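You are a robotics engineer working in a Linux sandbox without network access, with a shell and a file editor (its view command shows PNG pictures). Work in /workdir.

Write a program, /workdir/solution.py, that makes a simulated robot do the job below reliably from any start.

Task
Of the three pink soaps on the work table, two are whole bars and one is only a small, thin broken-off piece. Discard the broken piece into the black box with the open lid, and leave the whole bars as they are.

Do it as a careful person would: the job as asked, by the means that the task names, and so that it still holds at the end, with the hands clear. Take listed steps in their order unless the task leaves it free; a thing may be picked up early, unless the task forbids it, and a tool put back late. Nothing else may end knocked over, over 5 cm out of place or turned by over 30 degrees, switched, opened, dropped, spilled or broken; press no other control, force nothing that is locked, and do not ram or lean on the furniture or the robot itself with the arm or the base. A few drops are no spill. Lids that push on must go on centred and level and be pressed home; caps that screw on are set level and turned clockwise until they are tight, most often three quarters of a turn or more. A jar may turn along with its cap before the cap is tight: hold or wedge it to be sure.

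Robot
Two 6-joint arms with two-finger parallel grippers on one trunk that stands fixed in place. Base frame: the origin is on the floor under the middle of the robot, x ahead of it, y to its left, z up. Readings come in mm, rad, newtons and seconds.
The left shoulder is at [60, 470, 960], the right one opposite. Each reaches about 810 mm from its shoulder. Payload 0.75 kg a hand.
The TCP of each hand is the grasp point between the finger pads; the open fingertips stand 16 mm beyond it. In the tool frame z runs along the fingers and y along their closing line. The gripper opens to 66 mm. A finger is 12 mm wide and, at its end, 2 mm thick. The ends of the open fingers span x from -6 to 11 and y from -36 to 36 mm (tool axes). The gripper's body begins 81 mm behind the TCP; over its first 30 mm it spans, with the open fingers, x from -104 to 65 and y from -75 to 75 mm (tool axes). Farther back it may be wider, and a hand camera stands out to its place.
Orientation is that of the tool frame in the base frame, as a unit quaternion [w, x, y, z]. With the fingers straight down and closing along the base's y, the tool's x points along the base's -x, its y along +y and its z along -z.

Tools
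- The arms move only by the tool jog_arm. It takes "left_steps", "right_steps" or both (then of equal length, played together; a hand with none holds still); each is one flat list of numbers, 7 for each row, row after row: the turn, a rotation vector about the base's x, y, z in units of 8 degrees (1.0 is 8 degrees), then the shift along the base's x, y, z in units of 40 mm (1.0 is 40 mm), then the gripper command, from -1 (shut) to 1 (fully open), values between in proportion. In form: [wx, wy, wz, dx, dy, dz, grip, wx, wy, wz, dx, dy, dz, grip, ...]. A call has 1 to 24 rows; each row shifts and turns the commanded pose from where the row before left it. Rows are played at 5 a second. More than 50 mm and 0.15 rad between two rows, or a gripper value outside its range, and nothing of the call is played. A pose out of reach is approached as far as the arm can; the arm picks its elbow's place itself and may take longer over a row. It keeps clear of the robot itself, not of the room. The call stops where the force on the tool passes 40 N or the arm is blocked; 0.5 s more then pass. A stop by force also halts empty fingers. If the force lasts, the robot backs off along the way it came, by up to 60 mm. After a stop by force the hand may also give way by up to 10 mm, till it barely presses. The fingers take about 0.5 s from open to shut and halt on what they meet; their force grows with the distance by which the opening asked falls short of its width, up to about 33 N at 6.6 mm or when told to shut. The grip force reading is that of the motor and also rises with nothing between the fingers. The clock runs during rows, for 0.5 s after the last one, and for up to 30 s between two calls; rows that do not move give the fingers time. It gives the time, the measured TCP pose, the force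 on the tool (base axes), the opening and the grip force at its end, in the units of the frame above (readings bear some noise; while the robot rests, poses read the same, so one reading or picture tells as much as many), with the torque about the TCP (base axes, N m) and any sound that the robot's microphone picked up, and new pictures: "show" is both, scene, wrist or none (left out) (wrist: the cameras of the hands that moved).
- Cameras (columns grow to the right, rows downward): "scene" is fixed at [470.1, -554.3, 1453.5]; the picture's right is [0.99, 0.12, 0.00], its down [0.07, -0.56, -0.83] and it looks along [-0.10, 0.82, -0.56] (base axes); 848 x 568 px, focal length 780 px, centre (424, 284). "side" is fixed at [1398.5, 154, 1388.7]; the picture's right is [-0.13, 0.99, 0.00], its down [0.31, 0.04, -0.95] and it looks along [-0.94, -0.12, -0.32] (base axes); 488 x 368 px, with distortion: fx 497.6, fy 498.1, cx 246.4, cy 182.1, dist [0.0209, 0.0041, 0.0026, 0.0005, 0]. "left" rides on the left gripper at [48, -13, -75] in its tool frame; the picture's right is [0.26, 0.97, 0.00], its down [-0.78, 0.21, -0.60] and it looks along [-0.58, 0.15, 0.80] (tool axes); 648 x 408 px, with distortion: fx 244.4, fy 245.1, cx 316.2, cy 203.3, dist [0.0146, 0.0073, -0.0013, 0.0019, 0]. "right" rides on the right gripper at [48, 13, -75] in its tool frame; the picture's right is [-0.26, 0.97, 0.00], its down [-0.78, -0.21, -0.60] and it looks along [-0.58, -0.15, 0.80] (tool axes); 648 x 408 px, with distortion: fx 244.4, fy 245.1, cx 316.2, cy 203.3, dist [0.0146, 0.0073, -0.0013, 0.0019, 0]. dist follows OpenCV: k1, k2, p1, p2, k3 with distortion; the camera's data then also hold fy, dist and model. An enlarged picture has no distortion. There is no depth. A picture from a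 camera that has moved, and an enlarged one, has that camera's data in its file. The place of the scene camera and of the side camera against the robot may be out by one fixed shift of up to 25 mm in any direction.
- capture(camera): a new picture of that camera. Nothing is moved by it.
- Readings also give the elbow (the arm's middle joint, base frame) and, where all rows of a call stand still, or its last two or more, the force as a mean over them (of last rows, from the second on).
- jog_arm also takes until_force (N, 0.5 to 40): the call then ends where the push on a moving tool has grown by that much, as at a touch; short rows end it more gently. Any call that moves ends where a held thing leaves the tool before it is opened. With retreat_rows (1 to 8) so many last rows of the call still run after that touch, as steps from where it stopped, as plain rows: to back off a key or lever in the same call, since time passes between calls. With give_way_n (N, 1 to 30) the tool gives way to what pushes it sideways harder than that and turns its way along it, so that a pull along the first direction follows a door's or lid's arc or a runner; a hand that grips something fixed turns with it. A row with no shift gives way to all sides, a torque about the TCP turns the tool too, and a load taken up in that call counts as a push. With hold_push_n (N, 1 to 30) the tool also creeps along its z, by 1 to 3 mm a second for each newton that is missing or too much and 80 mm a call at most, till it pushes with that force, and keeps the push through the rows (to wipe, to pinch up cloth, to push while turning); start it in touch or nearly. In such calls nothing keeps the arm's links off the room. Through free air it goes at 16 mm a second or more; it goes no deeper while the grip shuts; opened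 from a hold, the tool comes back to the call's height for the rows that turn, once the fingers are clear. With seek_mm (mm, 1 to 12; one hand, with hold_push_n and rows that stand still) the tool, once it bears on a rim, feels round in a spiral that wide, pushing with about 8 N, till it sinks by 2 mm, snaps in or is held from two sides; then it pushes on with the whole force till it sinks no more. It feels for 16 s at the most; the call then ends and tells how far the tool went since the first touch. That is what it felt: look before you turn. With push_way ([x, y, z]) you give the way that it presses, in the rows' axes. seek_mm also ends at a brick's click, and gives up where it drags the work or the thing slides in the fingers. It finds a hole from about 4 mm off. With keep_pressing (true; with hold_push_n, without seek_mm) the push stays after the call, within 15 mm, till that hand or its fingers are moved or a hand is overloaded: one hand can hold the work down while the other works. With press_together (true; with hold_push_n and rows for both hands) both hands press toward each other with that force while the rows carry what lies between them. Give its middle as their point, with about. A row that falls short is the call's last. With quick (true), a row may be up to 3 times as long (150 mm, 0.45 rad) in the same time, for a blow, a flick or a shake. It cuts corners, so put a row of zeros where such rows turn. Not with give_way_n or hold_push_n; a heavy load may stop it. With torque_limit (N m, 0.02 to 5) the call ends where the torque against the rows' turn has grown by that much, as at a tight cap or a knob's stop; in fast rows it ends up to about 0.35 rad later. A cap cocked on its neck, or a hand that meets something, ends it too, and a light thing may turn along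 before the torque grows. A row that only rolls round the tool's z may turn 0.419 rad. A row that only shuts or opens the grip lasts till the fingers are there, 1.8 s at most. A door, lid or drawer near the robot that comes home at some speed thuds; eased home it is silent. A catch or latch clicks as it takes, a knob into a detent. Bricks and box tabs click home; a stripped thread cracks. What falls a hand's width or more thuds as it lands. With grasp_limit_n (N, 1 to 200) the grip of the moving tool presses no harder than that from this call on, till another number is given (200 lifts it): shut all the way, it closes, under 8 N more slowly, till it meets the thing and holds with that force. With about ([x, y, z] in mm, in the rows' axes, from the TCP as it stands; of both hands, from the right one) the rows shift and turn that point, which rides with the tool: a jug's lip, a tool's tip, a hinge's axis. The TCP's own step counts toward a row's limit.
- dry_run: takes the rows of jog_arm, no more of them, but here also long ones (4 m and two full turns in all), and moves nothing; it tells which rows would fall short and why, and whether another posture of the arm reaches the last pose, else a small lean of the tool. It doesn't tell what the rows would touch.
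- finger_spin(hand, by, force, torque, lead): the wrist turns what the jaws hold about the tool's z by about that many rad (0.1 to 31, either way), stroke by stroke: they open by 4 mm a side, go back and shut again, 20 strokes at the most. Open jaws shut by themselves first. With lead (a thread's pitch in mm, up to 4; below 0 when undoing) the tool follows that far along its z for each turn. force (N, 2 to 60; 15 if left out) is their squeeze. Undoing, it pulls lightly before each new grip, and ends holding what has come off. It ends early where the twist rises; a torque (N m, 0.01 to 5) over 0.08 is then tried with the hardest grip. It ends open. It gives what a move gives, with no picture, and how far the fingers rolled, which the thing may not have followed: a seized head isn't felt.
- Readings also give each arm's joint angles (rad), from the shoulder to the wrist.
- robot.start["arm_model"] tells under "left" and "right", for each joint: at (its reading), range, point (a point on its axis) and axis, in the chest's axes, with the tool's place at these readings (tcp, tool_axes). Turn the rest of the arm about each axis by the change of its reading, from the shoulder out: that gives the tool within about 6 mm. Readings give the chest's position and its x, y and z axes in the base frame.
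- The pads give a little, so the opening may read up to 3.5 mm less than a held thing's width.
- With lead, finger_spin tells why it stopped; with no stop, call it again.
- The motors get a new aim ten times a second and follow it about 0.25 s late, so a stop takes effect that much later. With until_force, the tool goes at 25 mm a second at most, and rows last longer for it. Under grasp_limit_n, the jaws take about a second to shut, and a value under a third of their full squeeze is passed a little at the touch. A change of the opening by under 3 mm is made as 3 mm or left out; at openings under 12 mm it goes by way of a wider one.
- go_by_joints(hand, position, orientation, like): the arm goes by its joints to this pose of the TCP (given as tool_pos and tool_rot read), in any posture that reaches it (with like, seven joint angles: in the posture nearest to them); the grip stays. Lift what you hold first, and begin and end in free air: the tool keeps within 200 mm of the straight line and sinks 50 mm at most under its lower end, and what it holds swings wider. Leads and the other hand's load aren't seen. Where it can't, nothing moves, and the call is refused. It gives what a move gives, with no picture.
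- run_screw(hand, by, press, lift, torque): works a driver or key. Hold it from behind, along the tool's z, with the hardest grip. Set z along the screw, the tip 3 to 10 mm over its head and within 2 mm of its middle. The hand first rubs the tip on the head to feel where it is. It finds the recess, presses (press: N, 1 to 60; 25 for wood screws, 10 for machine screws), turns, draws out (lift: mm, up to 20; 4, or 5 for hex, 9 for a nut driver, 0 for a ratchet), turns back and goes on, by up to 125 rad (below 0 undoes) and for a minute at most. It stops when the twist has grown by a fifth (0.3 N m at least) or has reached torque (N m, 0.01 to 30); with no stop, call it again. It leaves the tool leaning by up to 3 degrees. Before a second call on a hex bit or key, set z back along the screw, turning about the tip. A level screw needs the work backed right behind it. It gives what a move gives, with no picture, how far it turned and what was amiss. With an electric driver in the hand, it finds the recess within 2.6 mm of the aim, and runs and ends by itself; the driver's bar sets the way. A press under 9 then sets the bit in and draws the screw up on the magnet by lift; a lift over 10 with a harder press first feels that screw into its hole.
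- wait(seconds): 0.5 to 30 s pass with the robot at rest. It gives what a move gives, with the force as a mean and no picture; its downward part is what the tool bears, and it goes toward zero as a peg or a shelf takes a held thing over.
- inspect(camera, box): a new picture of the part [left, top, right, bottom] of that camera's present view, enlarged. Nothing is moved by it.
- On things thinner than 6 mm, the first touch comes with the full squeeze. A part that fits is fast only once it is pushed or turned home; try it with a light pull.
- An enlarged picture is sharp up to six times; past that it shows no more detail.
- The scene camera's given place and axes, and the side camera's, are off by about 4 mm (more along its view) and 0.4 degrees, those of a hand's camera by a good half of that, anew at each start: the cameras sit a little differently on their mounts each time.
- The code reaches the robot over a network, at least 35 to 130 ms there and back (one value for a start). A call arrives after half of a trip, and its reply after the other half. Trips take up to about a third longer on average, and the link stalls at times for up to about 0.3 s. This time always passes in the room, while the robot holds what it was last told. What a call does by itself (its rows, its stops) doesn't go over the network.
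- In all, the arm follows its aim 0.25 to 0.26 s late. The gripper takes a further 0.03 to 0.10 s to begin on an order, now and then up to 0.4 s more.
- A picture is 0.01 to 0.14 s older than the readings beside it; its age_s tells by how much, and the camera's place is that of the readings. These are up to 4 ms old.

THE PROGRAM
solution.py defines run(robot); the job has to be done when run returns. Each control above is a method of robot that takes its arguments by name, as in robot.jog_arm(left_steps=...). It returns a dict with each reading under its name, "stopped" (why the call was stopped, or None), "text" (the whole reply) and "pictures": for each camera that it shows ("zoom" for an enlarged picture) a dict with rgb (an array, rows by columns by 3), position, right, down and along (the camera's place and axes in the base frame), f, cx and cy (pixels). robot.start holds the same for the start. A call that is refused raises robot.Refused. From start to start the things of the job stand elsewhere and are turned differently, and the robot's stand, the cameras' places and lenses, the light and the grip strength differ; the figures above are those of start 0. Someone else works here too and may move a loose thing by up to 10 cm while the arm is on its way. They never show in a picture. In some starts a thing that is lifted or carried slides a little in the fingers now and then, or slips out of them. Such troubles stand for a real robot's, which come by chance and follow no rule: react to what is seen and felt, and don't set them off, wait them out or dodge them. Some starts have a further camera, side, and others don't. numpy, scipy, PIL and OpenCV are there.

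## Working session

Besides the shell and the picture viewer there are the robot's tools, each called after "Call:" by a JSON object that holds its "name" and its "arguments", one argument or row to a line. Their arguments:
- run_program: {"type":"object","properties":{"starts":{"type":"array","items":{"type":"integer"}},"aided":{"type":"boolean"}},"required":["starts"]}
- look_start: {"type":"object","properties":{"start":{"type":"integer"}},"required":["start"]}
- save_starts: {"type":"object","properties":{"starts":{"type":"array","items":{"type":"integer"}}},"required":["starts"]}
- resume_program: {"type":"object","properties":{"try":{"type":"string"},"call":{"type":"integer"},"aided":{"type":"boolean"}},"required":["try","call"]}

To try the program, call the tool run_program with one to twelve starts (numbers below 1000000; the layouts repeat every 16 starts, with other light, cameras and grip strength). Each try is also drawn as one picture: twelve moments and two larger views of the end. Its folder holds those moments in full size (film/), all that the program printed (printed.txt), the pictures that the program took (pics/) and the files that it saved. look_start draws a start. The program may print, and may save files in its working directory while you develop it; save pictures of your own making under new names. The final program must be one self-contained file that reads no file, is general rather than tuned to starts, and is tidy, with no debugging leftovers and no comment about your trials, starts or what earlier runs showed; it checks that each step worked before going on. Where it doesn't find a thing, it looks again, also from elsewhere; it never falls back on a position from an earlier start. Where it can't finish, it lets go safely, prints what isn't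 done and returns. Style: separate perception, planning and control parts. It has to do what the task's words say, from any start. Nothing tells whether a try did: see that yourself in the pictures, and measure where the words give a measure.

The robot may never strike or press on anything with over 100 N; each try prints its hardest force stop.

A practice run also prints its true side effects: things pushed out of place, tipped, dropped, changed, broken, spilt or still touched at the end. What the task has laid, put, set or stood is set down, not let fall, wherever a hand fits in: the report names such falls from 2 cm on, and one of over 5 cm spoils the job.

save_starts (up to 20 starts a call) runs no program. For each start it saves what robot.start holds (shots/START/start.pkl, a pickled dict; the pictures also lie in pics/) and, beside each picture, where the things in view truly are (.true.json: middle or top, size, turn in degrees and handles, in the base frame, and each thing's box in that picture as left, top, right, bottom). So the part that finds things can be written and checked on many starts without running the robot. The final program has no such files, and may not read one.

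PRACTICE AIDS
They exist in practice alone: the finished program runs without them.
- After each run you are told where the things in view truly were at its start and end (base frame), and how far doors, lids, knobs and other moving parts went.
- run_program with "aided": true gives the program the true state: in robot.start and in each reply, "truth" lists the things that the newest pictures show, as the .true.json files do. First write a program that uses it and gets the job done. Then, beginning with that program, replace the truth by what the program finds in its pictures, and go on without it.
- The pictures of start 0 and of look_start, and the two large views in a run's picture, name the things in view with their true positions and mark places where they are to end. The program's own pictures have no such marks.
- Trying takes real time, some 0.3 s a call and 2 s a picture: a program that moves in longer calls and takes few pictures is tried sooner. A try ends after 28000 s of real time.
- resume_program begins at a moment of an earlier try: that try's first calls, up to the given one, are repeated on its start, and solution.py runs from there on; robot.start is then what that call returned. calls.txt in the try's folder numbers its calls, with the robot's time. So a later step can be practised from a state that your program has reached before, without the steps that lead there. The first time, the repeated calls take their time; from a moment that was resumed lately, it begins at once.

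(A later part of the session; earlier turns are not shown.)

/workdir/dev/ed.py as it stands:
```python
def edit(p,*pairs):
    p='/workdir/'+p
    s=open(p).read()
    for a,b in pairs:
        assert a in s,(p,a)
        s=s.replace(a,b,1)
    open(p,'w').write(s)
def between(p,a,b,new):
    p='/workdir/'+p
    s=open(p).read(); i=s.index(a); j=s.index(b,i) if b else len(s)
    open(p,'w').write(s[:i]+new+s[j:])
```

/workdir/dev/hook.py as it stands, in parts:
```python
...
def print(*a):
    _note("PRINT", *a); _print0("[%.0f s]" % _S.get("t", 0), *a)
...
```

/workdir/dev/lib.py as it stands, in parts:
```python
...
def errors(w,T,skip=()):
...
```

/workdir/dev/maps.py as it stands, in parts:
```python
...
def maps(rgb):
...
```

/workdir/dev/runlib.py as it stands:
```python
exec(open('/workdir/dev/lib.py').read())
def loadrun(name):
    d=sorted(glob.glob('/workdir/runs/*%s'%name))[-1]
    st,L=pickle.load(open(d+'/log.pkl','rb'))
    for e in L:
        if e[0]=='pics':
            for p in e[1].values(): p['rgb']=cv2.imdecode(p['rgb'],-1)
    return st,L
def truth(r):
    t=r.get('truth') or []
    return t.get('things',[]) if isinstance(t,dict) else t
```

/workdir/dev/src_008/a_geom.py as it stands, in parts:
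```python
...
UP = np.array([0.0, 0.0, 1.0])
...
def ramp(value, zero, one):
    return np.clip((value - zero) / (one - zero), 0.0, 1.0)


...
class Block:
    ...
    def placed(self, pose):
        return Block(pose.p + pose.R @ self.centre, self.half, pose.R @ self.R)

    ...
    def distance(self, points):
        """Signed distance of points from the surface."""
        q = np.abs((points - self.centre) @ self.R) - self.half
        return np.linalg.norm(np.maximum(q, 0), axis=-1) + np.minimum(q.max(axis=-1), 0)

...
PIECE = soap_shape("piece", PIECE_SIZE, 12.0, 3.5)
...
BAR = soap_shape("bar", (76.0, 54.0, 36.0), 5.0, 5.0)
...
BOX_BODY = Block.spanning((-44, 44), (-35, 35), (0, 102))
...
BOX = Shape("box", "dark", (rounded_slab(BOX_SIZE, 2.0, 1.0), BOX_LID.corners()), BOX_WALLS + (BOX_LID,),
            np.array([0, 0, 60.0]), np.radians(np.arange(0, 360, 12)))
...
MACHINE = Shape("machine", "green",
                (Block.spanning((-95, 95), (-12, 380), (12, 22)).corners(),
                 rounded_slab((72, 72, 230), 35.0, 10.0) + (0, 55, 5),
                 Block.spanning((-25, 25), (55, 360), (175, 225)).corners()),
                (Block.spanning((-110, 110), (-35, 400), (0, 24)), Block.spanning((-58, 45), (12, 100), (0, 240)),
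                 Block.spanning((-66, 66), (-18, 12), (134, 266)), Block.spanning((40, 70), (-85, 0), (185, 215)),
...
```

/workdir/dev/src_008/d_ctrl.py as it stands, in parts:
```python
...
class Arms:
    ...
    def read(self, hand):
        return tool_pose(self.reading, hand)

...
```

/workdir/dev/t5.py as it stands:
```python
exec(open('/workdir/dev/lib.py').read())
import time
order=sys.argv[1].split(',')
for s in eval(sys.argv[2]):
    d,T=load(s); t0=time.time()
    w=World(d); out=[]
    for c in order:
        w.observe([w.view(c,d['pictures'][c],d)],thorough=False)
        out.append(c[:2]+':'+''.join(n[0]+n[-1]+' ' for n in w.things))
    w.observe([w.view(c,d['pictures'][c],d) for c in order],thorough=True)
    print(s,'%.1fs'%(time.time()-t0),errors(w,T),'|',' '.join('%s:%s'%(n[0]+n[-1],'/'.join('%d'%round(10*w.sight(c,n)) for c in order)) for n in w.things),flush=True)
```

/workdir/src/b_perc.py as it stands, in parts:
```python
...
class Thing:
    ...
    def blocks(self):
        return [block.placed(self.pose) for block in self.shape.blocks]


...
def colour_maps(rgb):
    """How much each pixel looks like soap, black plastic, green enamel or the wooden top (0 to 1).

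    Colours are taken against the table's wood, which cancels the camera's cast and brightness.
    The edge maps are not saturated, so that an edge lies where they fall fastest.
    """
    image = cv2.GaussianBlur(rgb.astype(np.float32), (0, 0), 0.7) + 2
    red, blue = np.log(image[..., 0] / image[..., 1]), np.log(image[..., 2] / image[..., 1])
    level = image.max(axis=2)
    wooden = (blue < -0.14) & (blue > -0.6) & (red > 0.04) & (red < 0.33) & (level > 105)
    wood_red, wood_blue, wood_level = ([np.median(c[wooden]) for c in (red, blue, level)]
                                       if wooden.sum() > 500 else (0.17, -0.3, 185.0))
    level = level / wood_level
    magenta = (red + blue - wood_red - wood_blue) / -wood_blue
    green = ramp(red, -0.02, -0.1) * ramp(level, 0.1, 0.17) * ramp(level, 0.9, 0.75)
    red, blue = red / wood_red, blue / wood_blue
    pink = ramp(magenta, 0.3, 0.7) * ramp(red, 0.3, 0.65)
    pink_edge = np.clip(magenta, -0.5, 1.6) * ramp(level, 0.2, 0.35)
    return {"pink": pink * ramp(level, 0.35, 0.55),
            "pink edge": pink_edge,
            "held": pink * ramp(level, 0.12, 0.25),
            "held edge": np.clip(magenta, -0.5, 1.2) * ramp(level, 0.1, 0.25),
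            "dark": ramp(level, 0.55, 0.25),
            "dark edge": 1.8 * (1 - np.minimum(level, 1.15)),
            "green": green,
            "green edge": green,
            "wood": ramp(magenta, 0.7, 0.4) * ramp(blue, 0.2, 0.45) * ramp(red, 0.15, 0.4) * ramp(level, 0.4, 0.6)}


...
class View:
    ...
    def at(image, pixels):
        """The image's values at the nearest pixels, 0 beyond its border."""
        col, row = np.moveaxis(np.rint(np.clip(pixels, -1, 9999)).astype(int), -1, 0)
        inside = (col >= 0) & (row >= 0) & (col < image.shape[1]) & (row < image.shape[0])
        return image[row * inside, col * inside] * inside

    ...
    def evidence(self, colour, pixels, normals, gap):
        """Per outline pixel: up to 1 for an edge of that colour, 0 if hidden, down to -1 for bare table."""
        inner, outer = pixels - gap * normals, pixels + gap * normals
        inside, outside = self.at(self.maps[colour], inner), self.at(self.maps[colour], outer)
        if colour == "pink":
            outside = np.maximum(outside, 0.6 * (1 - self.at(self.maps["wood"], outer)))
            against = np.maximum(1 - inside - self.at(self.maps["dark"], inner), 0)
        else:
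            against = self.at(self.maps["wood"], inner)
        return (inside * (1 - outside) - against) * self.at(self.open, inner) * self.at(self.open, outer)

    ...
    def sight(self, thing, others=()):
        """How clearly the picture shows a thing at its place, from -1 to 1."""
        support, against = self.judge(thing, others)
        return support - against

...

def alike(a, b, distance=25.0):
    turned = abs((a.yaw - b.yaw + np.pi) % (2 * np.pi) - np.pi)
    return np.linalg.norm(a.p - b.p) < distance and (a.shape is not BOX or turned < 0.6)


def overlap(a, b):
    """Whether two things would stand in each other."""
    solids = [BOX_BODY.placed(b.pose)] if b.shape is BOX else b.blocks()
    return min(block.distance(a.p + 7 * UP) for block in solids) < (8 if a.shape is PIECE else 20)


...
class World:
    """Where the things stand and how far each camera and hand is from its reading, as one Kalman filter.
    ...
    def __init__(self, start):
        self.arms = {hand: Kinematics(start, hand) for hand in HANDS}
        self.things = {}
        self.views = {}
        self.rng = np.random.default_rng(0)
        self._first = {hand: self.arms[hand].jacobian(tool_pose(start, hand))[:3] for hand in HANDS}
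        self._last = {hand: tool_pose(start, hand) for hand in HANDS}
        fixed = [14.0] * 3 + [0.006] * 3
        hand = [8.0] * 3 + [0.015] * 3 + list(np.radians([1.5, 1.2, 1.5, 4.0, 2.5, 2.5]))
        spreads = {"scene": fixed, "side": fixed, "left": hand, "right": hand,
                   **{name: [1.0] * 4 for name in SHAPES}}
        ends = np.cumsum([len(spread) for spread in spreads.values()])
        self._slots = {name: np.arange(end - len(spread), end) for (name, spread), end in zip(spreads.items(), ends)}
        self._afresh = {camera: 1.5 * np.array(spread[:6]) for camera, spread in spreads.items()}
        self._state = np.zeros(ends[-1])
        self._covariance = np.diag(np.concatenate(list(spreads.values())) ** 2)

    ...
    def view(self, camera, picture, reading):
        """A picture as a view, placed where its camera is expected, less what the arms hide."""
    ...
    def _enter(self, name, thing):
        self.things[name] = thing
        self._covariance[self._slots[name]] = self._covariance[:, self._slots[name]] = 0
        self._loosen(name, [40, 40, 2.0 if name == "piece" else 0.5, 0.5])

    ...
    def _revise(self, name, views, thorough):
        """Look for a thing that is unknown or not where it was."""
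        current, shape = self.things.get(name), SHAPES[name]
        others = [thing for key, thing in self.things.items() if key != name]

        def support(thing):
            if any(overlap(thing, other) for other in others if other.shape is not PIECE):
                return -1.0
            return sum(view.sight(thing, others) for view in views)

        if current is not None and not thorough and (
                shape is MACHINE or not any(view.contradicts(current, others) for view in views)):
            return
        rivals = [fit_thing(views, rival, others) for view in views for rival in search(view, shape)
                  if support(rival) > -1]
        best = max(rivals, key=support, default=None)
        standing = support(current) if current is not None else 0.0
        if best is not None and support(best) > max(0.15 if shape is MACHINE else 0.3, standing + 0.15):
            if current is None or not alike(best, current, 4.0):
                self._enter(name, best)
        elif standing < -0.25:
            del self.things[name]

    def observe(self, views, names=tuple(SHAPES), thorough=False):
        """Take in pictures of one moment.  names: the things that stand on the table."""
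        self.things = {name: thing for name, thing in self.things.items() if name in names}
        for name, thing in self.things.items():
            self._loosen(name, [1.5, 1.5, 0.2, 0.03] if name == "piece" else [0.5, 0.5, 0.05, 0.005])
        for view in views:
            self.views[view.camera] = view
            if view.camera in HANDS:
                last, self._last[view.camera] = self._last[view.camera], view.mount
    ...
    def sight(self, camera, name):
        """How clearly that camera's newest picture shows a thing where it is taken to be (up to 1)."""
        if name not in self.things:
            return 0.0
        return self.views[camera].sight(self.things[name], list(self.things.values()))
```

View /workdir/dev/v.png

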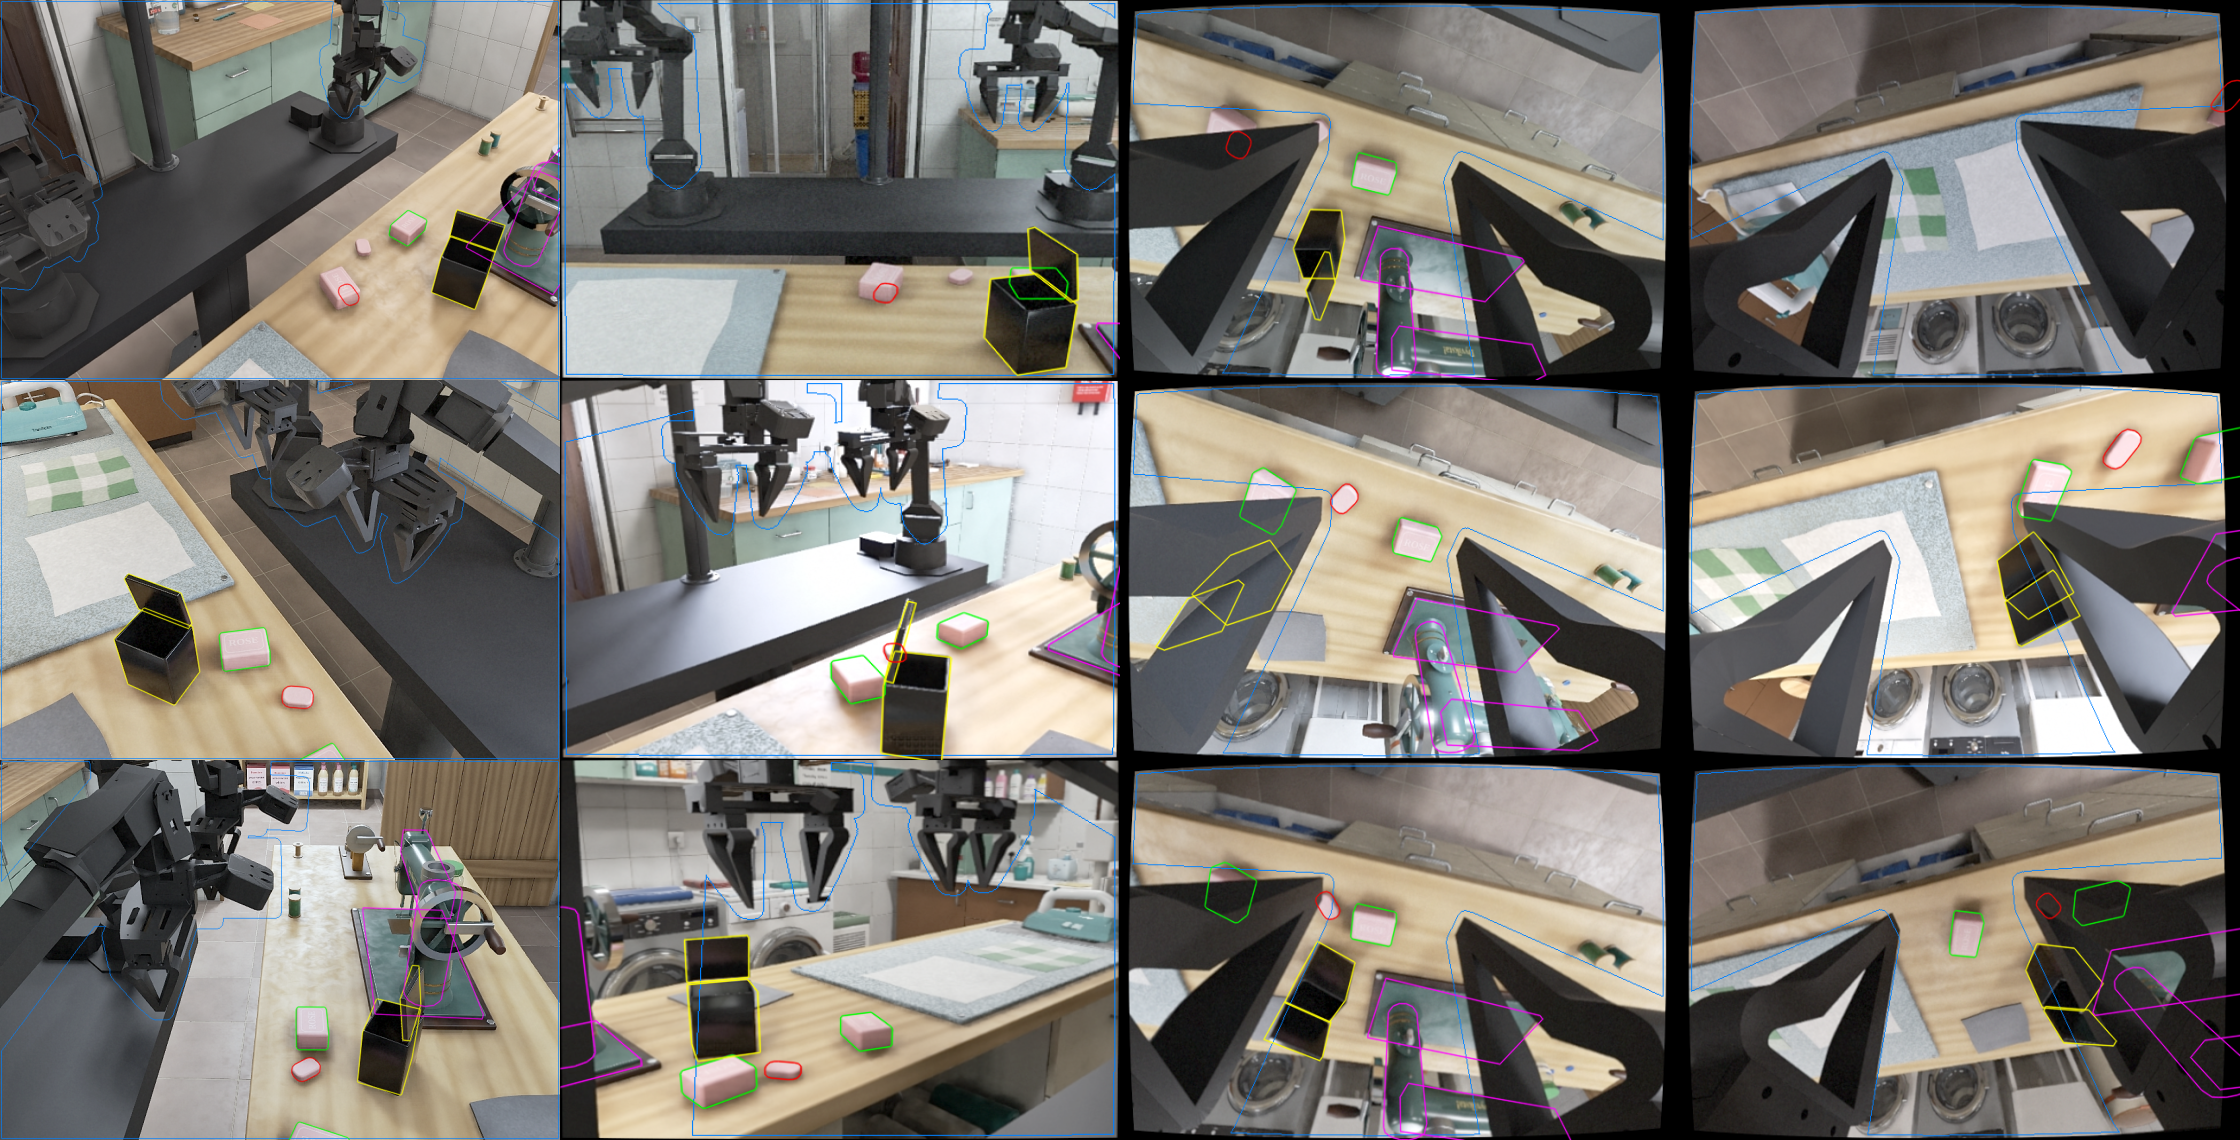

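```bash
cd /workdir && python - <<'E'
import sys; sys.path.insert(0,'dev')
from ed import *
edit('src/b_perc.py',
('''            "green": green,
''','''            "glare": ramp(image[..., 1], 228, 245),
            "green": green,
'''),
('''against = np.maximum(1 - inside - self.at(self.maps["dark"], inner), 0)''',
 '''against = np.maximum(1 - inside - self.at(self.maps["dark"], inner) - self.at(self.maps["glare"], inner), 0)'''),
('''def alike(a, b, distance=25.0):
    turned = abs((a.yaw - b.yaw + np.pi) % (2 * np.pi) - np.pi)
    return np.linalg.norm(a.p - b.p) < distance and (a.shape is not BOX or turned < 0.6)


def overlap(a, b):
    """Whether two things would stand in each other."""
    solids = [BOX_BODY.placed(b.pose)] if b.shape is BOX else b.blocks()
    return min(block.distance(a.p + 7 * UP) for block in solids) < (8 if a.shape is PIECE else 20)
''','''def alike(a, b):
    turned = abs((a.yaw - b.yaw + np.pi) % (2 * np.pi) - np.pi)
    return np.linalg.norm(a.p - b.p) < 25 and (a.shape is not BOX or turned < 0.6)


def stands_in(a, b):
    """Whether the middle of one thing is too near to another thing for both to be there."""
    solids = [BOX_BODY.placed(b.pose)] if b.shape is BOX else b.blocks()
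    return min(block.distance(a.p + 7 * UP) for block in solids) < (5 if a.shape is PIECE else 20)
'''),
('''        def support(thing):
            if any(overlap(thing, other) for other in others if other.shape is not PIECE):
                return -1.0
            return sum(view.sight(thing, others) for view in views)
''','''        def possible(thing):
            return not any(stands_in(other, thing) if shape is MACHINE else stands_in(thing, other)
                           for other in others if other.shape in (BAR, BOX))

        def support(thing):
            return sum(view.sight(thing, others) for view in views) if possible(thing) else -1.0
'''),
('''                  if support(rival) > -1]''','''                  if possible(rival)]'''),
('''            if current is None or not alike(best, current, 4.0):
                self._enter(name, best)
''','''            self._enter(name, best)
'''),
)
E
export OMP_NUM_THREADS=1 OPENBLAS_NUM_THREADS=1
(python dev/t5.py scene,side,left,right "range(0,18)" > dev/o1.txt 2>&1 & python dev/t5.py scene,side,left,right "range(18,36)" > dev/o2.txt 2>&1; wait); cat dev/o1.txt dev/o2.txt | cut -d'|' -f1
(python dev/t5.py scene,left,right "range(0,18)" > dev/o1.txt 2>&1 & python dev/t5.py scene,left,right "range(18,36)" > dev/o2.txt 2>&1; wait); cat dev/o1.txt dev/o2.txt | cut -d'|' -f1
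```

```text
0 6.9s common [6.9 0. ] b1[0 0 0 0] b2[ 0 -1  0  0] bx[0 1 0 0] pe[ 0  0  0 -1] me[0 2 0 0] 
1 6.8s common [-1.2 -3.3] b1[ 0 -1  0  0] b2[0 0 0 0] bx[0 0 0 0] pe[0 0 0 0] me[ 1  1  0 -1] 
2 6.5s common [1.3 1.8] b1[-1  1  0  0] b2[ 0 -1  0  1] bx[0 0 0 0] pe[ 0  0  1 -1] me[ 1  3  0 -1] 
3 6.0s common [ 1.6 -2.3] b1[0 1 0 0] b2[-1 -1  0 -1] bx[ 0  0  0 -1] pe[0 0 0 1] me[ 1  1  0 -1] 
4 6.3s common [ 0.2 -5. ] b1[0 1 0 0] b2[0 0 0 0] bx[ 0 -1  0 -1] pe[0 0 0 0] me[ 0  5  0 -1] 
5 5.6s common [-3.4 -3.1] b1[0 0 0 0] b2[0 0 0 0] bx[-1  1  0  0] pe[0 0 1 0] machine:NONE 
6 5.9s common [-0.5 -0.6] b1[0 0 0 0] b2[0 0 0 0] bx[ 0  0  0 -1] pe[0 1 0 1] machine:NONE 
7 6.0s common [ 6.7 -4.5] b1[ 0 -1  0  0] b2[0 0 0 0] bx[0 0 0 1] pe[ 0  0  1 -1] me[ 3  2  0 -1] 
8 6.7s common [2.9 3.9] b1[0 0 0 0] b2[0 0 0 0] bx[0 0 0 0] pe[0 0 0 0] machine:NONE 
9 5.9s common [-0.6 -2. ] b1[0 0 0 0] b2[-1  0  0  0] bx[0 1 0 0] pe[0 0 1 0] me[0 4 0 0] 
10 5.9s common [ 0.3 -0.9] b1[0 0 0 0] b2[ 0 -2  0  0] bx[0 2 0 0] pe[0 0 0 0] me[2 3 0 0] 
11 8.2s common [ 1.  -5.3] b1[ 0 -2  0  0] b2[0 0 0 0] bx[3 1 0 2] pe[ 0  0  0 -1] me[-3  2  0  0] 
12 8.2s common [ 4.7 -2.8] b1[0 0 0 1] b2[ 0 -1  0  0] bx[ 1  0  0 -1] pe[0 0 0 1] me[4 4 0 0] 
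13 5.7s common [-4.4 -6.9] b1[ 0  1  0 -1] b2[ 2 -1  0  0] bx[ 0 -1  0  0] pe[0 1 0 0] me[ 1 -2  0  0] 
14 4.7s common [-0.4 -3.2] b1[0 1 0 0] b2[ 0 -1  0  0] bx[0 0 0 0] pe[ 0  0  0 -2] me[-1  0  0  0] 
15 6.4s common [ 4.6 -0. ] b1[0 0 0 0] b2[ 0 -1  0  0] bx[ 0  0  0 -1] pe[0 1 1 0] me[ 1  1  0 -1] 
16 5.8s common [2.7 1.3] b1[1 0 0 0] b2[ 0 -2  0  1] bx[0 1 0 0] pe[0 0 0 1] me[-2  3  0  1] 
17 4.9s common [-0.1 -8.8] b1[ 0  0  0 -1] b2[-1  0  0 -1] bx[1 0 0 0] pe[0 0 0 2] machine:NONE 
18 6.4s common [2.4 2.9] b1[0 0 0 1] b2[ 0 -1  0  1] bx[0 0 0 2] pe[ 0  0  1 -2] me[1 4 0 3] 
19 6.9s common [-0.2 -0. ] b1[ 0  0  0 -1] b2[0 0 0 1] bx[ 0 -1  0  0] pe[0 0 0 0] me[0 3 0 0] 
20 8.2s common [2.4 5.6] b1[-1 -1  0  0] b2[0 1 0 0] bx[ 0 -1  0  0] pe[ 0  1  0 -1] me[ 1  5  0 -1] 
21 6.5s common [-0.6 -3.1] b1[0 0 0 0] b2[ 0  0  0 -1] bx[0 0 0 0] pe[0 0 0 0] me[ 1  1  0 -3] 
22 5.7s common [1.6 0.2] b1[0 0 0 0] b2[0 0 0 0] bx[0 0 0 0] pe[0 0 0 0] me[-1  4  0  0] 
23 6.6s common [ 1.8 -2.1] b1[0 0 0 0] b2[ 0 -1  0  0] bx[0 0 0 2] pe[0 0 0 0] machine:NONE 
24 6.5s common [-2.2  3.2] b1[0 0 0 0] b2[-1  0  0  0] bx[ 0  0  0 -1] pe[0 0 0 0] me[-2  5  0  0] 
25 5.6s common [-2.1 -4.1] b1[0 0 0 0] b2[ 0 -1  0  0] bx[-1  1  0 -1] pe[0 0 0 1] me[28  8  0  5] 
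26 4.8s common [-5.9 -1.4] b1[-1  0  0  0] b2[ 0 -1  0  0] bx[0 0 0 0] pe[0 0 0 0] me[ 2 12  0  0] 
27 5.1s common [-0.3 -5.1] b1[0 1 0 0] b2[ 1 -1  0  0] bx[-1  0  0 -2] pe[ 0  0  0 -3] me[ -3 -27   0  -1] 
28 7.4s common [ 5.6 -2.8] b1[1 1 0 0] b2[-1 -1  0  1] bx[0 0 0 0] pe[0 0 1 3] me[-2  6  0  1] 
29 5.4s common [-3.   0.1] b1[0 0 0 0] b2[ 0 -1  0  0] bx[0 0 0 0] pe[-1  0  0  1] me[ 5  6  0 -2] 
30 5.8s common [ 0.2 -6.4] b1[1 1 0 0] b2[-1 -2  0  0] bx[2 3 0 1] pe[-1 -1  0 -2] machine:NONE 
31 6.3s common [ 3.6 -5. ] b1[0 0 0 0] b2[0 0 0 0] bx[ 1 -1  0  0] pe[0 0 0 1] me[1 3 0 0] 
32 6.1s common [-3.3 -2.7] b1[0 0 0 0] b2[ 0 -1  0  0] bx[ 1  1  0 -1] pe[0 0 0 0] me[-3  2  0 -1] 
33 5.6s common [-3.2 -4.2] b1[0 0 0 0] b2[-1  1  0 -1] bx[ 0 -2  0  0] pe[0 0 1 1] me[3 2 0 0] 
34 5.1s common [0.9 2.5] b1[ 0 -1  0  0] b2[ 0  0  0 -1] bx[0 0 0 1] pe[ 0  0  0 -1] me[-8  3  0 -3] 
35 5.1s common [-7.8  2.5] b1[0 0 0 1] b2[-1  0  0 -1] bx[1 0 0 0] pe[0 0 0 3] me[2 3 0 0] 
0 4.2s common [3.8 1.3] b1[0 1 0 1] b2[-1 -2  0  0] bx[1 3 0 1] pe[ 0 -1  1  0] me[-2  3  0  0] 
1 4.0s common [ 0.3 -3.8] b1[0 0 0 0] b2[0 1 0 0] bx[0 0 0 0] pe[0 0 1 0] machine:NONE 
2 3.8s common [1.4 0.3] b1[0 1 0 0] b2[ 0 -1  0  0] bx[1 0 0 0] pe[ 0  0  0 -1] me[2 7 0 2] 
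3 4.1s common [ 3.  -1.5] b1[0 0 0 1] b2[-1 -1  0  0] bx[0 0 0 0] pe[0 0 0 2] me[1 1 0 0] 
4 4.0s common [ 2.  -3.8] b1[0 1 0 0] b2[ 0 -1  0  0] bx[ 0 -1  0 -1] pe[0 1 0 0] me[ 1  6  0 -1] 
5 3.7s common [-3.5 -2.7] b1[ 0 -1  0  0] b2[0 0 0 0] bx[-2  0  0 -1] pe[0 0 1 0] machine:NONE 
6 4.3s common [-0.5 -1.3] b1[1 0 0 0] b2[0 0 0 0] bx[ 0  0  0 -1] pe[ 0  0  0 -1] machine:NONE 
7 4.3s common [ 7.2 -6.7] b1[ 1 -2  0  0] b2[0 1 0 0] bx[-1  0  0  1] pe[ 0  0  1 -1] me[-6  1  0 -3] 
8 5.1s common [0.9 2.3] b1[0 0 0 0] b2[ 0 -1  0  0] bx[-1  0  0  0] pe[0 0 0 0] me[-2  3  0  0] 
9 4.2s common [-1.1 -1.2] b1[0 0 0 0] b2[-1 -1  0  0] bx[0 1 0 0] pe[0 0 0 0] me[-1  4  0  0] 
10 4.4s common [ 0.7 -2.7] b1[0 0 0 0] b2[ 0 -3  0  0] bx[0 2 0 1] pe[ 0  0  0 -1] me[3 2 0 1] 
11 4.5s common [-0.2 -3.4] b1[ 0 -2  0  0] b2[0 1 0 0] bx[  78  339    0 -124] pe[-1 -1  0  0] machine:NONE 
12 6.0s common [ 5.1 -5.8] b1[0 0 0 0] b2[ 0 -1  0  0] bx[ 0  0  0 -2] pe[0 0 0 1] me[61  5  0  0] 
13 4.5s common [-6.  -7.4] b1[ 0  1  0 -1] b2[ 2 -1  0 -1] bx[ 0 -1  0  0] pe[ 0  1  0 -1] me[ 1 -2  0  0] 
14 3.3s common [-0.5 -5. ] b1[0 1 0 0] b2[ 0 -1  0  0] bx[0 0 0 0] pe[ 0  0  0 -2] machine:NONE 
15 4.7s common [4.9 2.1] b1[1 0 0 0] b2[-2 -2  0  0] bx[0 0 0 0] pe[0 0 1 1] me[-2  0  0 -3] 
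16 4.2s common [3.2 0.2] b1[1 1 0 0] b2[ 0 -2  0  0] bx[ 0  1  0 -1] pe[ 0 -1  0  1] me[-2  3  0  0] 
17 3.7s common [-0.9 -8.9] b1[0 0 0 0] b2[-2 -1  0  0] bx[1 0 0 0] pe[0 1 1 2] machine:NONE 
18 4.1s common [0.5 2.4] b1[0 1 0 1] b2[ 0 -1  0  1] bx[-1  0  0  2] pe[ 0  0  0 -2] me[-15   5   0   1] 
19 4.6s common [-1.5 -0.5] b1[ 0  1  0 -1] b2[0 0 0 0] bx[-1 -2  0  0] pe[ 0  0  0 -2] me[ 3  2  0 -1] 
20 4.8s common [4.9 6.5] b1[-1 -1  0  0] b2[0 1 0 0] bx[ 0 -1  0  0] pe[ 0  1 -1 -1] me[ 2  5  0 -1] 
21 4.9s common [-2.4 -1.8] b1[ 0 -1  0  0] b2[ 0  0  0 -1] bx[0 0 0 0] pe[ 0  0  0 -1] me[4 0 0 0] 
22 4.1s common [0.4 0.9] b1[ 0 -1  0  0] b2[0 0 0 0] bx[ 0  0  0 -1] pe[0 0 0 0] machine:NONE 
23 4.9s common [ 2.7 -3.4] b1[0 0 0 0] b2[ 0 -1  0  0] bx[0 1 0 2] pe[0 0 0 0] machine:NONE 
24 4.9s common [-3.7  2.2] b1[1 1 0 0] b2[0 0 0 0] bx[-1  0  0  1] pe[0 0 0 0] me[0 6 0 0] 
25 3.7s common [-3.  -3.3] b1[1 1 0 0] b2[ 0 -2  0  0] bx[-2  0  0 -1] pe[0 0 1 0] machine:NONE 
26 3.1s common [-5.8 -3.6] b1[-1  1  0  0] b2[ 1 -1  0 -1] bx[ 0  0  0 -2] pe[ 0  0  0 -1] machine:NONE 
27 3.5s common [-0.7 -4.5] b1[0 1 0 0] b2[ 1 -1  0  0] bx[-2  0  0  0] pe[ 0  0  0 -3] machine:NONE 
28 5.0s common [ 6.8 -2.2] b1[1 1 0 0] b2[-2 -1  0  0] bx[0 0 0 0] pe[0 0 1 4] me[1 5 0 1] 
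29 3.8s common [-3.6 -0.6] b1[0 0 0 0] b2[ 0 -1  0 -1] bx[0 0 0 0] pe[-1  1  0  1] me[1 2 0 0] 
30 4.2s common [ 0.1 -7. ] b1[1 1 0 0] b2[-2 -2  0  1] bx[2 3 0 1] pe[-1 -1  0 -2] machine:NONE 
31 4.5s common [ 4.5 -3.8] b1[0 0 0 0] b2[0 1 0 0] bx[ 1 -1  0  0] pe[0 0 0 1] me[0 3 0 0] 
32 4.2s common [-4.  -2.2] b1[0 1 0 0] b2[ 0 -2  0  0] bx[ 1  2  0 -1] pe[ 0 -1  0  0] me[ 2 67  0  0] 
33 4.3s common [-3.2 -4.5] b1[ 2  0  0 -1] b2[-1  0  0 -2] bx[ 0 -2  0  0] pe[0 0 0 0] machine:NONE 
34 4.0s common [-2.2  0.6] b1[ 0 -2  0  1] b2[0 0 0 0] bx[-4  1  0  8] pe[ 1  0  0 -1] me[-11   1   0  -3] 
35 3.6s common [-4.3  1.4] b1[ 0 -1  0  1] b2[-1  0  0  0] bx[1 0 0 0] pe[0 0 0 2] me[2 3 0 0] 
```

```bash
cd /workdir && python - <<'E'
import sys; sys.path.insert(0,'dev')
from ed import *
between('src/b_perc.py','''        best = max(rivals, key=support, default=None)''','    def observe(','''        best = max(rivals, key=support, default=None)
        standing = support(current) if current is not None else 0.0
        needed = max(self._machine_seen, standing) if shape is MACHINE else max(0.3, standing + 0.15)
        if best is not None and support(best) > needed:
            self._enter(name, best)
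            if shape is MACHINE:
                self._machine_seen = support(best)
        elif standing < -0.25:
            del self.things[name]

''')
edit('src/b_perc.py',('''        self._first = {''','''        self._machine_seen = 0.15      # it never moves, so only a better sight of it than the best so far counts
        self._first = {'''))
E
cat > dev/replay.py <<'E'
# replays the first looks of logged runs through the present perception
exec(open('/workdir/dev/runlib.py').read())
drop=sys.argv[1].split(','); N=int(sys.argv[2])
for name in sys.argv[3:]:
    st,L=loadrun(name); w=World(st); T=truth(st)
    cams=[c for c in ('scene','side','left','right') if c in st['pictures'] and c not in drop]
    for c in cams: w.observe([w.view(c,st['pictures'][c],st)])
    print(name,'start',errors(w,T))
    P=[(e,L[i+1]) for i,e in enumerate(L[:-1]) if e[0]=='pics' and L[i+1][0]=='obs']
    for e,o in P[:N]:
        if o[6]: break
        vs=[w.view(c,p,e[2]) for c,p in e[1].items() if c not in drop]
        w.observe(vs,thorough=o[4]); T2=truth(e[2])
        T=T2+[t for t in T if t['name'] not in [u['name'] for u in T2] or 'bar' in t['name']]
        print('   t=%3.0f'%e[2]['time_s'],errors(w,T),'|',' '.join('%s:%s'%(n[0]+n[-1],'/'.join('%d'%round(10*w.sight(v.camera,n)) for v in vs)) for n in w.things),flush=True)
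E
export OMP_NUM_THREADS=1 OPENBLAS_NUM_THREADS=1
R="006_start7 007_start0 007_start13 008_start1 008_start2 008_start3 008_start4 008_start5 008_start6"
(python dev/replay.py none 2 $R > dev/o1.txt 2>&1 & python dev/replay.py side 2 $R > dev/o2.txt 2>&1; wait); cat dev/o1.txt dev/o2.txt
```

```text
006_start7 start common [ 6.8 -3.9] b1[ 1 -1  0  0] b2[0 0 0 0] bx[0 0 0 1] pe[0 0 1 0] me[ 2  6  0 -3]
Traceback (most recent call last):
  File "/workdir/dev/replay.py", line 11, in <module>
    if o[6]: break
       ~^^^
IndexError: tuple index out of range
006_start7 start common [ 7.3 -5.9] b1[ 1 -2  0  0] b2[ 0  0  0 -1] bx[0 0 0 1] pe[ 0  0  0 -1] me[ 2  6  0 -3]
Traceback (most recent call last):
  File "/workdir/dev/replay.py", line 11, in <module>
    if o[6]: break
       ~^^^
IndexError: tuple index out of range
```

```bash
cd /workdir && export OMP_NUM_THREADS=1 OPENBLAS_NUM_THREADS=1
R="007_start0 007_start13 008_start1 008_start2 008_start3 008_start4 008_start5 008_start6"
(python dev/replay.py none 2 $R > dev/o1.txt 2>&1 & python dev/replay.py side 2 $R > dev/o2.txt 2>&1; wait); cat dev/o1.txt dev/o2.txt
```

```text
007_start0 start common [6.7 0.5] b1[0 0 0 0] b2[ 0 -1  0  0] bx[1 1 0 0] pe[0 0 0 0] me[2 9 0 0]
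   t= 15 common [6.2 1.2] b1[0 0 0 0] b2[ 0 -1  0  0] bx[0 0 0 0] pe[0 0 0 0] me[-1  3  0  0] | b1:8/4/0/7 b2:7/8/8/0 bx:9/3/7/6 pe:6/10/9/0 me:5/2/3/4
   t= 33 common [6.  1.1] b1[0 0 0 0] b2[ 0 -1  0  0] bx[0 1 0 0] pe[0 0 0 1] me[-1  3  0  0] | b1:8/0 b2:7/3 bx:9/0 pe:3/4 me:5/3
007_start13 start common [-3.8 -6.8] b1[ 0  1  0 -1] b2[ 2 -1  0  0] bx[ 0 -1  0  0] pe[ 0  1  0 -1] me[ 1 -2  0  0]
   t= 13 common [-2.3 -5.9] b1[ 0  1  0 -1] b2[ 1 -1  0  0] bx[ 0 -1  0  0] pe[0 1 0 0] me[1 1 0 0] | b1:10/8/0/9 b2:9/5/9/0 bx:4/4/5/7 pe:9/9/0/10 me:2/0/3/2
   t= 30 common [-1.2 -5.4] b1[-1  2  0 -1] b2[ 1 -1  0  0] bx[ 0 -1  0  1] pe[0 1 0 0] me[0 1 0 0] | b1:10/2 b2:5/0 bx:4/4 pe:9/10 me:2/0
008_start1 start common [-1.8 -2.8] b1[ 1 -1  0  0] b2[0 1 0 0] bx[0 0 0 0] pe[0 0 0 0] machine:NONE
   t= 15 common [-1.9 -3.1] b1[0 0 0 0] b2[0 1 0 0] bx[0 0 0 0] pe[0 0 1 0] me[1 4 0 0] | b2:5/8/0/8 bx:3/7/3/5 pe:10/9/6/9 b1:9/0/9/0 me:0/0/4/2
   t= 35 common [-2.7 -3.4] b1[ 0 -1  0  0] b2[1 1 0 0] bx[0 0 0 0] pe[0 0 0 0] me[1 4 0 0] | b2:6/4 bx:3/5 pe:9/7 b1:4/0 me:0/0
008_start2 start common [1.1 1.8] b1[-1  0  0  0] b2[ 0 -1  0  1] bx[0 0 0 0] pe[ 0  0  0 -1] me[ 1  3  0 -1]
   t= 13 common [1.6 0.2] b1[-1  0  0  0] b2[ 0 -1  0  1] bx[0 0 0 0] pe[ 1  0  1 -1] me[ 0  2  0 -1] | b1:9/9/0/8 b2:6/6/9/4 bx:5/8/8/5 pe:7/8/9/8 me:1/5/2/3
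   t= 37 common [ 0.8 -0.2] b1[-1  0  0  0] b2[ 0 -1  0  0] bx[0 0 0 0] pe[1 0 1 0] me[ 0  2  0 -1] | b1:9/0 b2:6/2 bx:5/0 pe:8/9 me:1/0
008_start3 start common [ 1.4 -1.7] b1[0 1 0 0] b2[-1 -1  0 -1] bx[ 0  0  0 -1] pe[0 0 0 1] me[ 1  1  0 -1]
   t= 14 common [0.9 0.8] b1[0 0 0 1] b2[-1 -1  0 -1] bx[ 0  0  0 -1] pe[0 0 0 1] me[3 5 0 1] | b1:9/1/8/3 b2:9/8/0/8 bx:9/8/8/6 pe:10/9/9/1 me:1/0/2/3
   t= 32 common [0.8 0.3] b1[1 0 0 0] b2[-1  0  0  0] bx[ 0  0  0 -1] pe[0 0 0 0] me[3 5 0 1] | b1:7/6 b2:9/2 bx:9/0 pe:10/10 me:2/0
008_start4 start common [-0.2 -4.7] b1[0 1 0 0] b2[ 0 -1  0  0] bx[ 1 -1  0 -1] pe[0 1 0 0] me[ 6 14  0 -1]
   t= 14 common [-0.1 -1.1] b1[0 1 0 0] b2[0 0 0 0] bx[ 0 -1  0 -1] pe[0 0 0 0] me[0 6 0 0] | b1:9/8/10/5 b2:9/4/0/10 bx:3/5/5/6 pe:10/10/10/10 me:3/2/2/2
   t= 35 common [-0.  -1.2] b1[0 1 0 1] b2[0 0 0 0] bx[ 0 -1  0 -1] pe[ 0  0  0 -1] me[0 6 0 0] | b1:5/0 b2:9/1 bx:3/0 pe:10/10 me:3/0
008_start5 start common [-3.6 -3.5] b1[0 0 0 0] b2[0 0 0 0] bx[-1  1  0  0] pe[0 0 1 0] machine:NONE
   t= 14 common [-2.3 -2.8] b1[0 0 0 0] b2[0 0 0 0] bx[-1  1  0  0] pe[0 0 1 1] me[0 1 0 0] | b1:10/7/6/0 b2:9/5/0/9 bx:4/5/2/7 pe:9/10/0/0 me:0/0/2/4
   t= 36 common [-2.7 -2.5] b1[0 0 0 0] b2[0 0 0 0] bx[-1  0  0  0] pe[ 0 -1  1  0] me[0 1 0 0] | b1:10/0 b2:1/9 bx:4/0 pe:8/9 me:0/0
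008_start6 start common [-1.  -0.6] b1[0 0 0 0] b2[0 0 0 0] bx[ 0  0  0 -1] pe[0 1 0 0] machine:NONE
   t= 15 common [-0.2 -0.2] b1[0 0 0 0] b2[0 0 0 0] bx[ 0  0  0 -1] pe[0 1 0 0] me[2 4 0 1] | b1:9/6/10/0 b2:7/9/0/6 bx:5/10/5/5 pe:10/10/10/10 me:1/0/1/2
   t= 35 common [ 0.3 -0. ] b1[0 0 0 0] b2[0 0 0 0] bx[ 0 -1  0 -1] pe[0 1 0 0] me[2 4 0 1] | b1:0/0 b2:7/0 bx:4/2 pe:10/10 me:1/0
007_start0 start common [3.7 1.6] b1[1 1 0 1] b2[-1 -2  0  0] bx[1 3 0 1] pe[-1 -1  1  1] me[2 9 0 0]
   t= 15 common [3.7 2.5] b1[0 0 0 1] b2[-1 -1  0  0] bx[1 3 0 1] pe[0 0 0 1] me[-2  5  0  0] | b1:8/0/7 b2:7/8/0 bx:9/6/6 pe:6/9/0 me:5/2/3
   t= 33 common [3.6 2.3] b1[0 0 0 1] b2[-1 -1  0  0] bx[0 3 0 1] pe[0 0 0 2] me[-2  5  0  0] | b1:8/0 b2:7/3 bx:9/0 pe:3/4 me:5/3
007_start13 start common [-5.4 -7.2] b1[ 0  1  0 -1] b2[ 2 -1  0 -1] bx[ 0 -1  0  0] pe[ 0  1  0 -1] me[ 1 -2  0  0]
   t= 13 common [-2.9 -6.1] b1[ 0  1  0 -1] b2[ 1 -1  0  0] bx[ 0 -1  0  0] pe[0 1 0 0] me[1 1 0 0] | b1:10/0/9 b2:9/9/0 bx:4/5/7 pe:9/0/10 me:2/3/2
   t= 30 common [-1.9 -5.3] b1[-1  2  0 -1] b2[ 1 -1  0  0] bx[ 0 -1  0  1] pe[0 1 0 0] me[1 1 0 0] | b1:10/2 b2:5/0 bx:4/4 pe:9/10 me:2/0
008_start1 start common [-0.1 -2.3] b1[0 0 0 0] b2[0 0 0 0] bx[ 0 -1  0  0] pe[0 0 0 0] machine:NONE
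   t= 15 common [-0.9 -3.5] b1[0 0 0 0] b2[0 1 0 0] bx[0 0 0 0] pe[0 0 1 0] me[1 6 0 0] | b1:9/9/0 b2:5/0/8 bx:3/3/4 pe:10/6/9 me:0/4/2
   t= 35 common [-1.9 -3.9] b1[0 0 0 0] b2[0 1 0 0] bx[-1  0  0  0] pe[0 0 0 0] me[1 6 0 0] | b1:4/0 b2:6/4 bx:3/5 pe:9/7 me:0/0
008_start2 start common [1.3 0.1] b1[0 1 0 0] b2[ 0 -1  0  1] bx[ 1  0  0 -1] pe[ 0  0  0 -1] me[2 7 0 2]
   t= 13 common [ 1.9 -0.6] b1[0 0 0 0] b2[ 0 -1  0  0] bx[ 0  0  0 -1] pe[ 1  0  1 -1] me[2 2 0 2] | b1:9/0/9 b2:6/9/4 bx:5/8/6 pe:7/9/8 me:1/3/3
   t= 37 common [ 0.9 -1.4] b1[-1  0  0  0] b2[ 0 -2  0  0] bx[0 0 0 0] pe[1 0 2 0] me[2 2 0 2] | b1:9/0 b2:6/2 bx:5/0 pe:8/9 me:1/0
008_start3 start common [ 3.  -0.8] b1[0 0 0 1] b2[-1 -1  0  0] bx[0 0 0 0] pe[0 0 0 2] me[1 1 0 0]
   t= 14 common [2.2 1.7] b1[0 0 0 1] b2[-1 -1  0  0] bx[0 0 0 0] pe[0 0 0 2] me[3 5 0 1] | b1:9/8/3 b2:8/0/8 bx:9/8/6 pe:10/9/1 me:1/2/3
   t= 32 common [1.9 0.9] b1[1 0 0 0] b2[-1  0  0  0] bx[0 0 0 0] pe[0 0 0 1] me[3 5 0 1] | b1:7/6 b2:9/2 bx:9/0 pe:10/10 me:1/0
008_start4 start common [ 2.1 -3.4] b1[0 1 0 0] b2[ 0 -1  0  0] bx[ 0 -1  0 -1] pe[0 1 0 0] me[ 6 14  0 -1]
   t= 14 common [1.6 0.5] b1[0 1 0 0] b2[ 0 -1  0  0] bx[ 0 -1  0  0] pe[0 1 0 0] me[1 7 0 0] | b1:9/10/5 b2:9/0/9 bx:3/5/6 pe:10/10/10 me:3/2/2
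   t= 35 common [1.4 0.2] b1[0 1 0 1] b2[0 0 0 0] bx[ 0 -1  0  0] pe[ 0  0  0 -1] me[1 7 0 0] | b1:5/0 b2:9/1 bx:3/0 pe:10/10 me:3/0
008_start5 start common [-3.8 -3.1] b1[ 0 -1  0  0] b2[0 0 0 0] bx[-1  0  0 -1] pe[0 0 1 0] machine:NONE
   t= 14 common [-2.3 -2.3] b1[ 0 -1  0  0] b2[0 0 0 0] bx[-2  0  0 -1] pe[0 0 1 0] me[-1  4  0 -1] | b1:10/6/0 b2:9/0/8 bx:4/1/7 pe:9/0/0 me:0/2/4
   t= 36 common [-2.9 -2.1] b1[ 0 -1  0  0] b2[0 1 0 0] bx[-2  0  0 -1] pe[1 0 1 0] me[-1  4  0 -1] | b1:10/0 b2:0/9 bx:4/0 pe:8/9 me:0/0
008_start6 start common [-1.1 -1.2] b1[1 0 0 0] b2[0 0 0 0] bx[ 0  0  0 -1] pe[ 0  1  0 -1] machine:NONE
   t= 15 common [ 0.6 -0.5] b1[0 0 0 0] b2[-1  0  0 -1] bx[ 0 -1  0 -1] pe[ 0  0  1 -1] me[3 3 0 1] | b1:9/10/0 b2:7/0/6 bx:5/5/5 pe:10/10/10 me:1/2/2
   t= 35 common [ 1.1 -0.2] b1[0 0 0 0] b2[-1  0  0  0] bx[ 0 -1  0 -1] pe[0 0 1 0] me[3 3 0 1] | b1:0/0 b2:7/0 bx:4/2 pe:10/10 me:1/0
```

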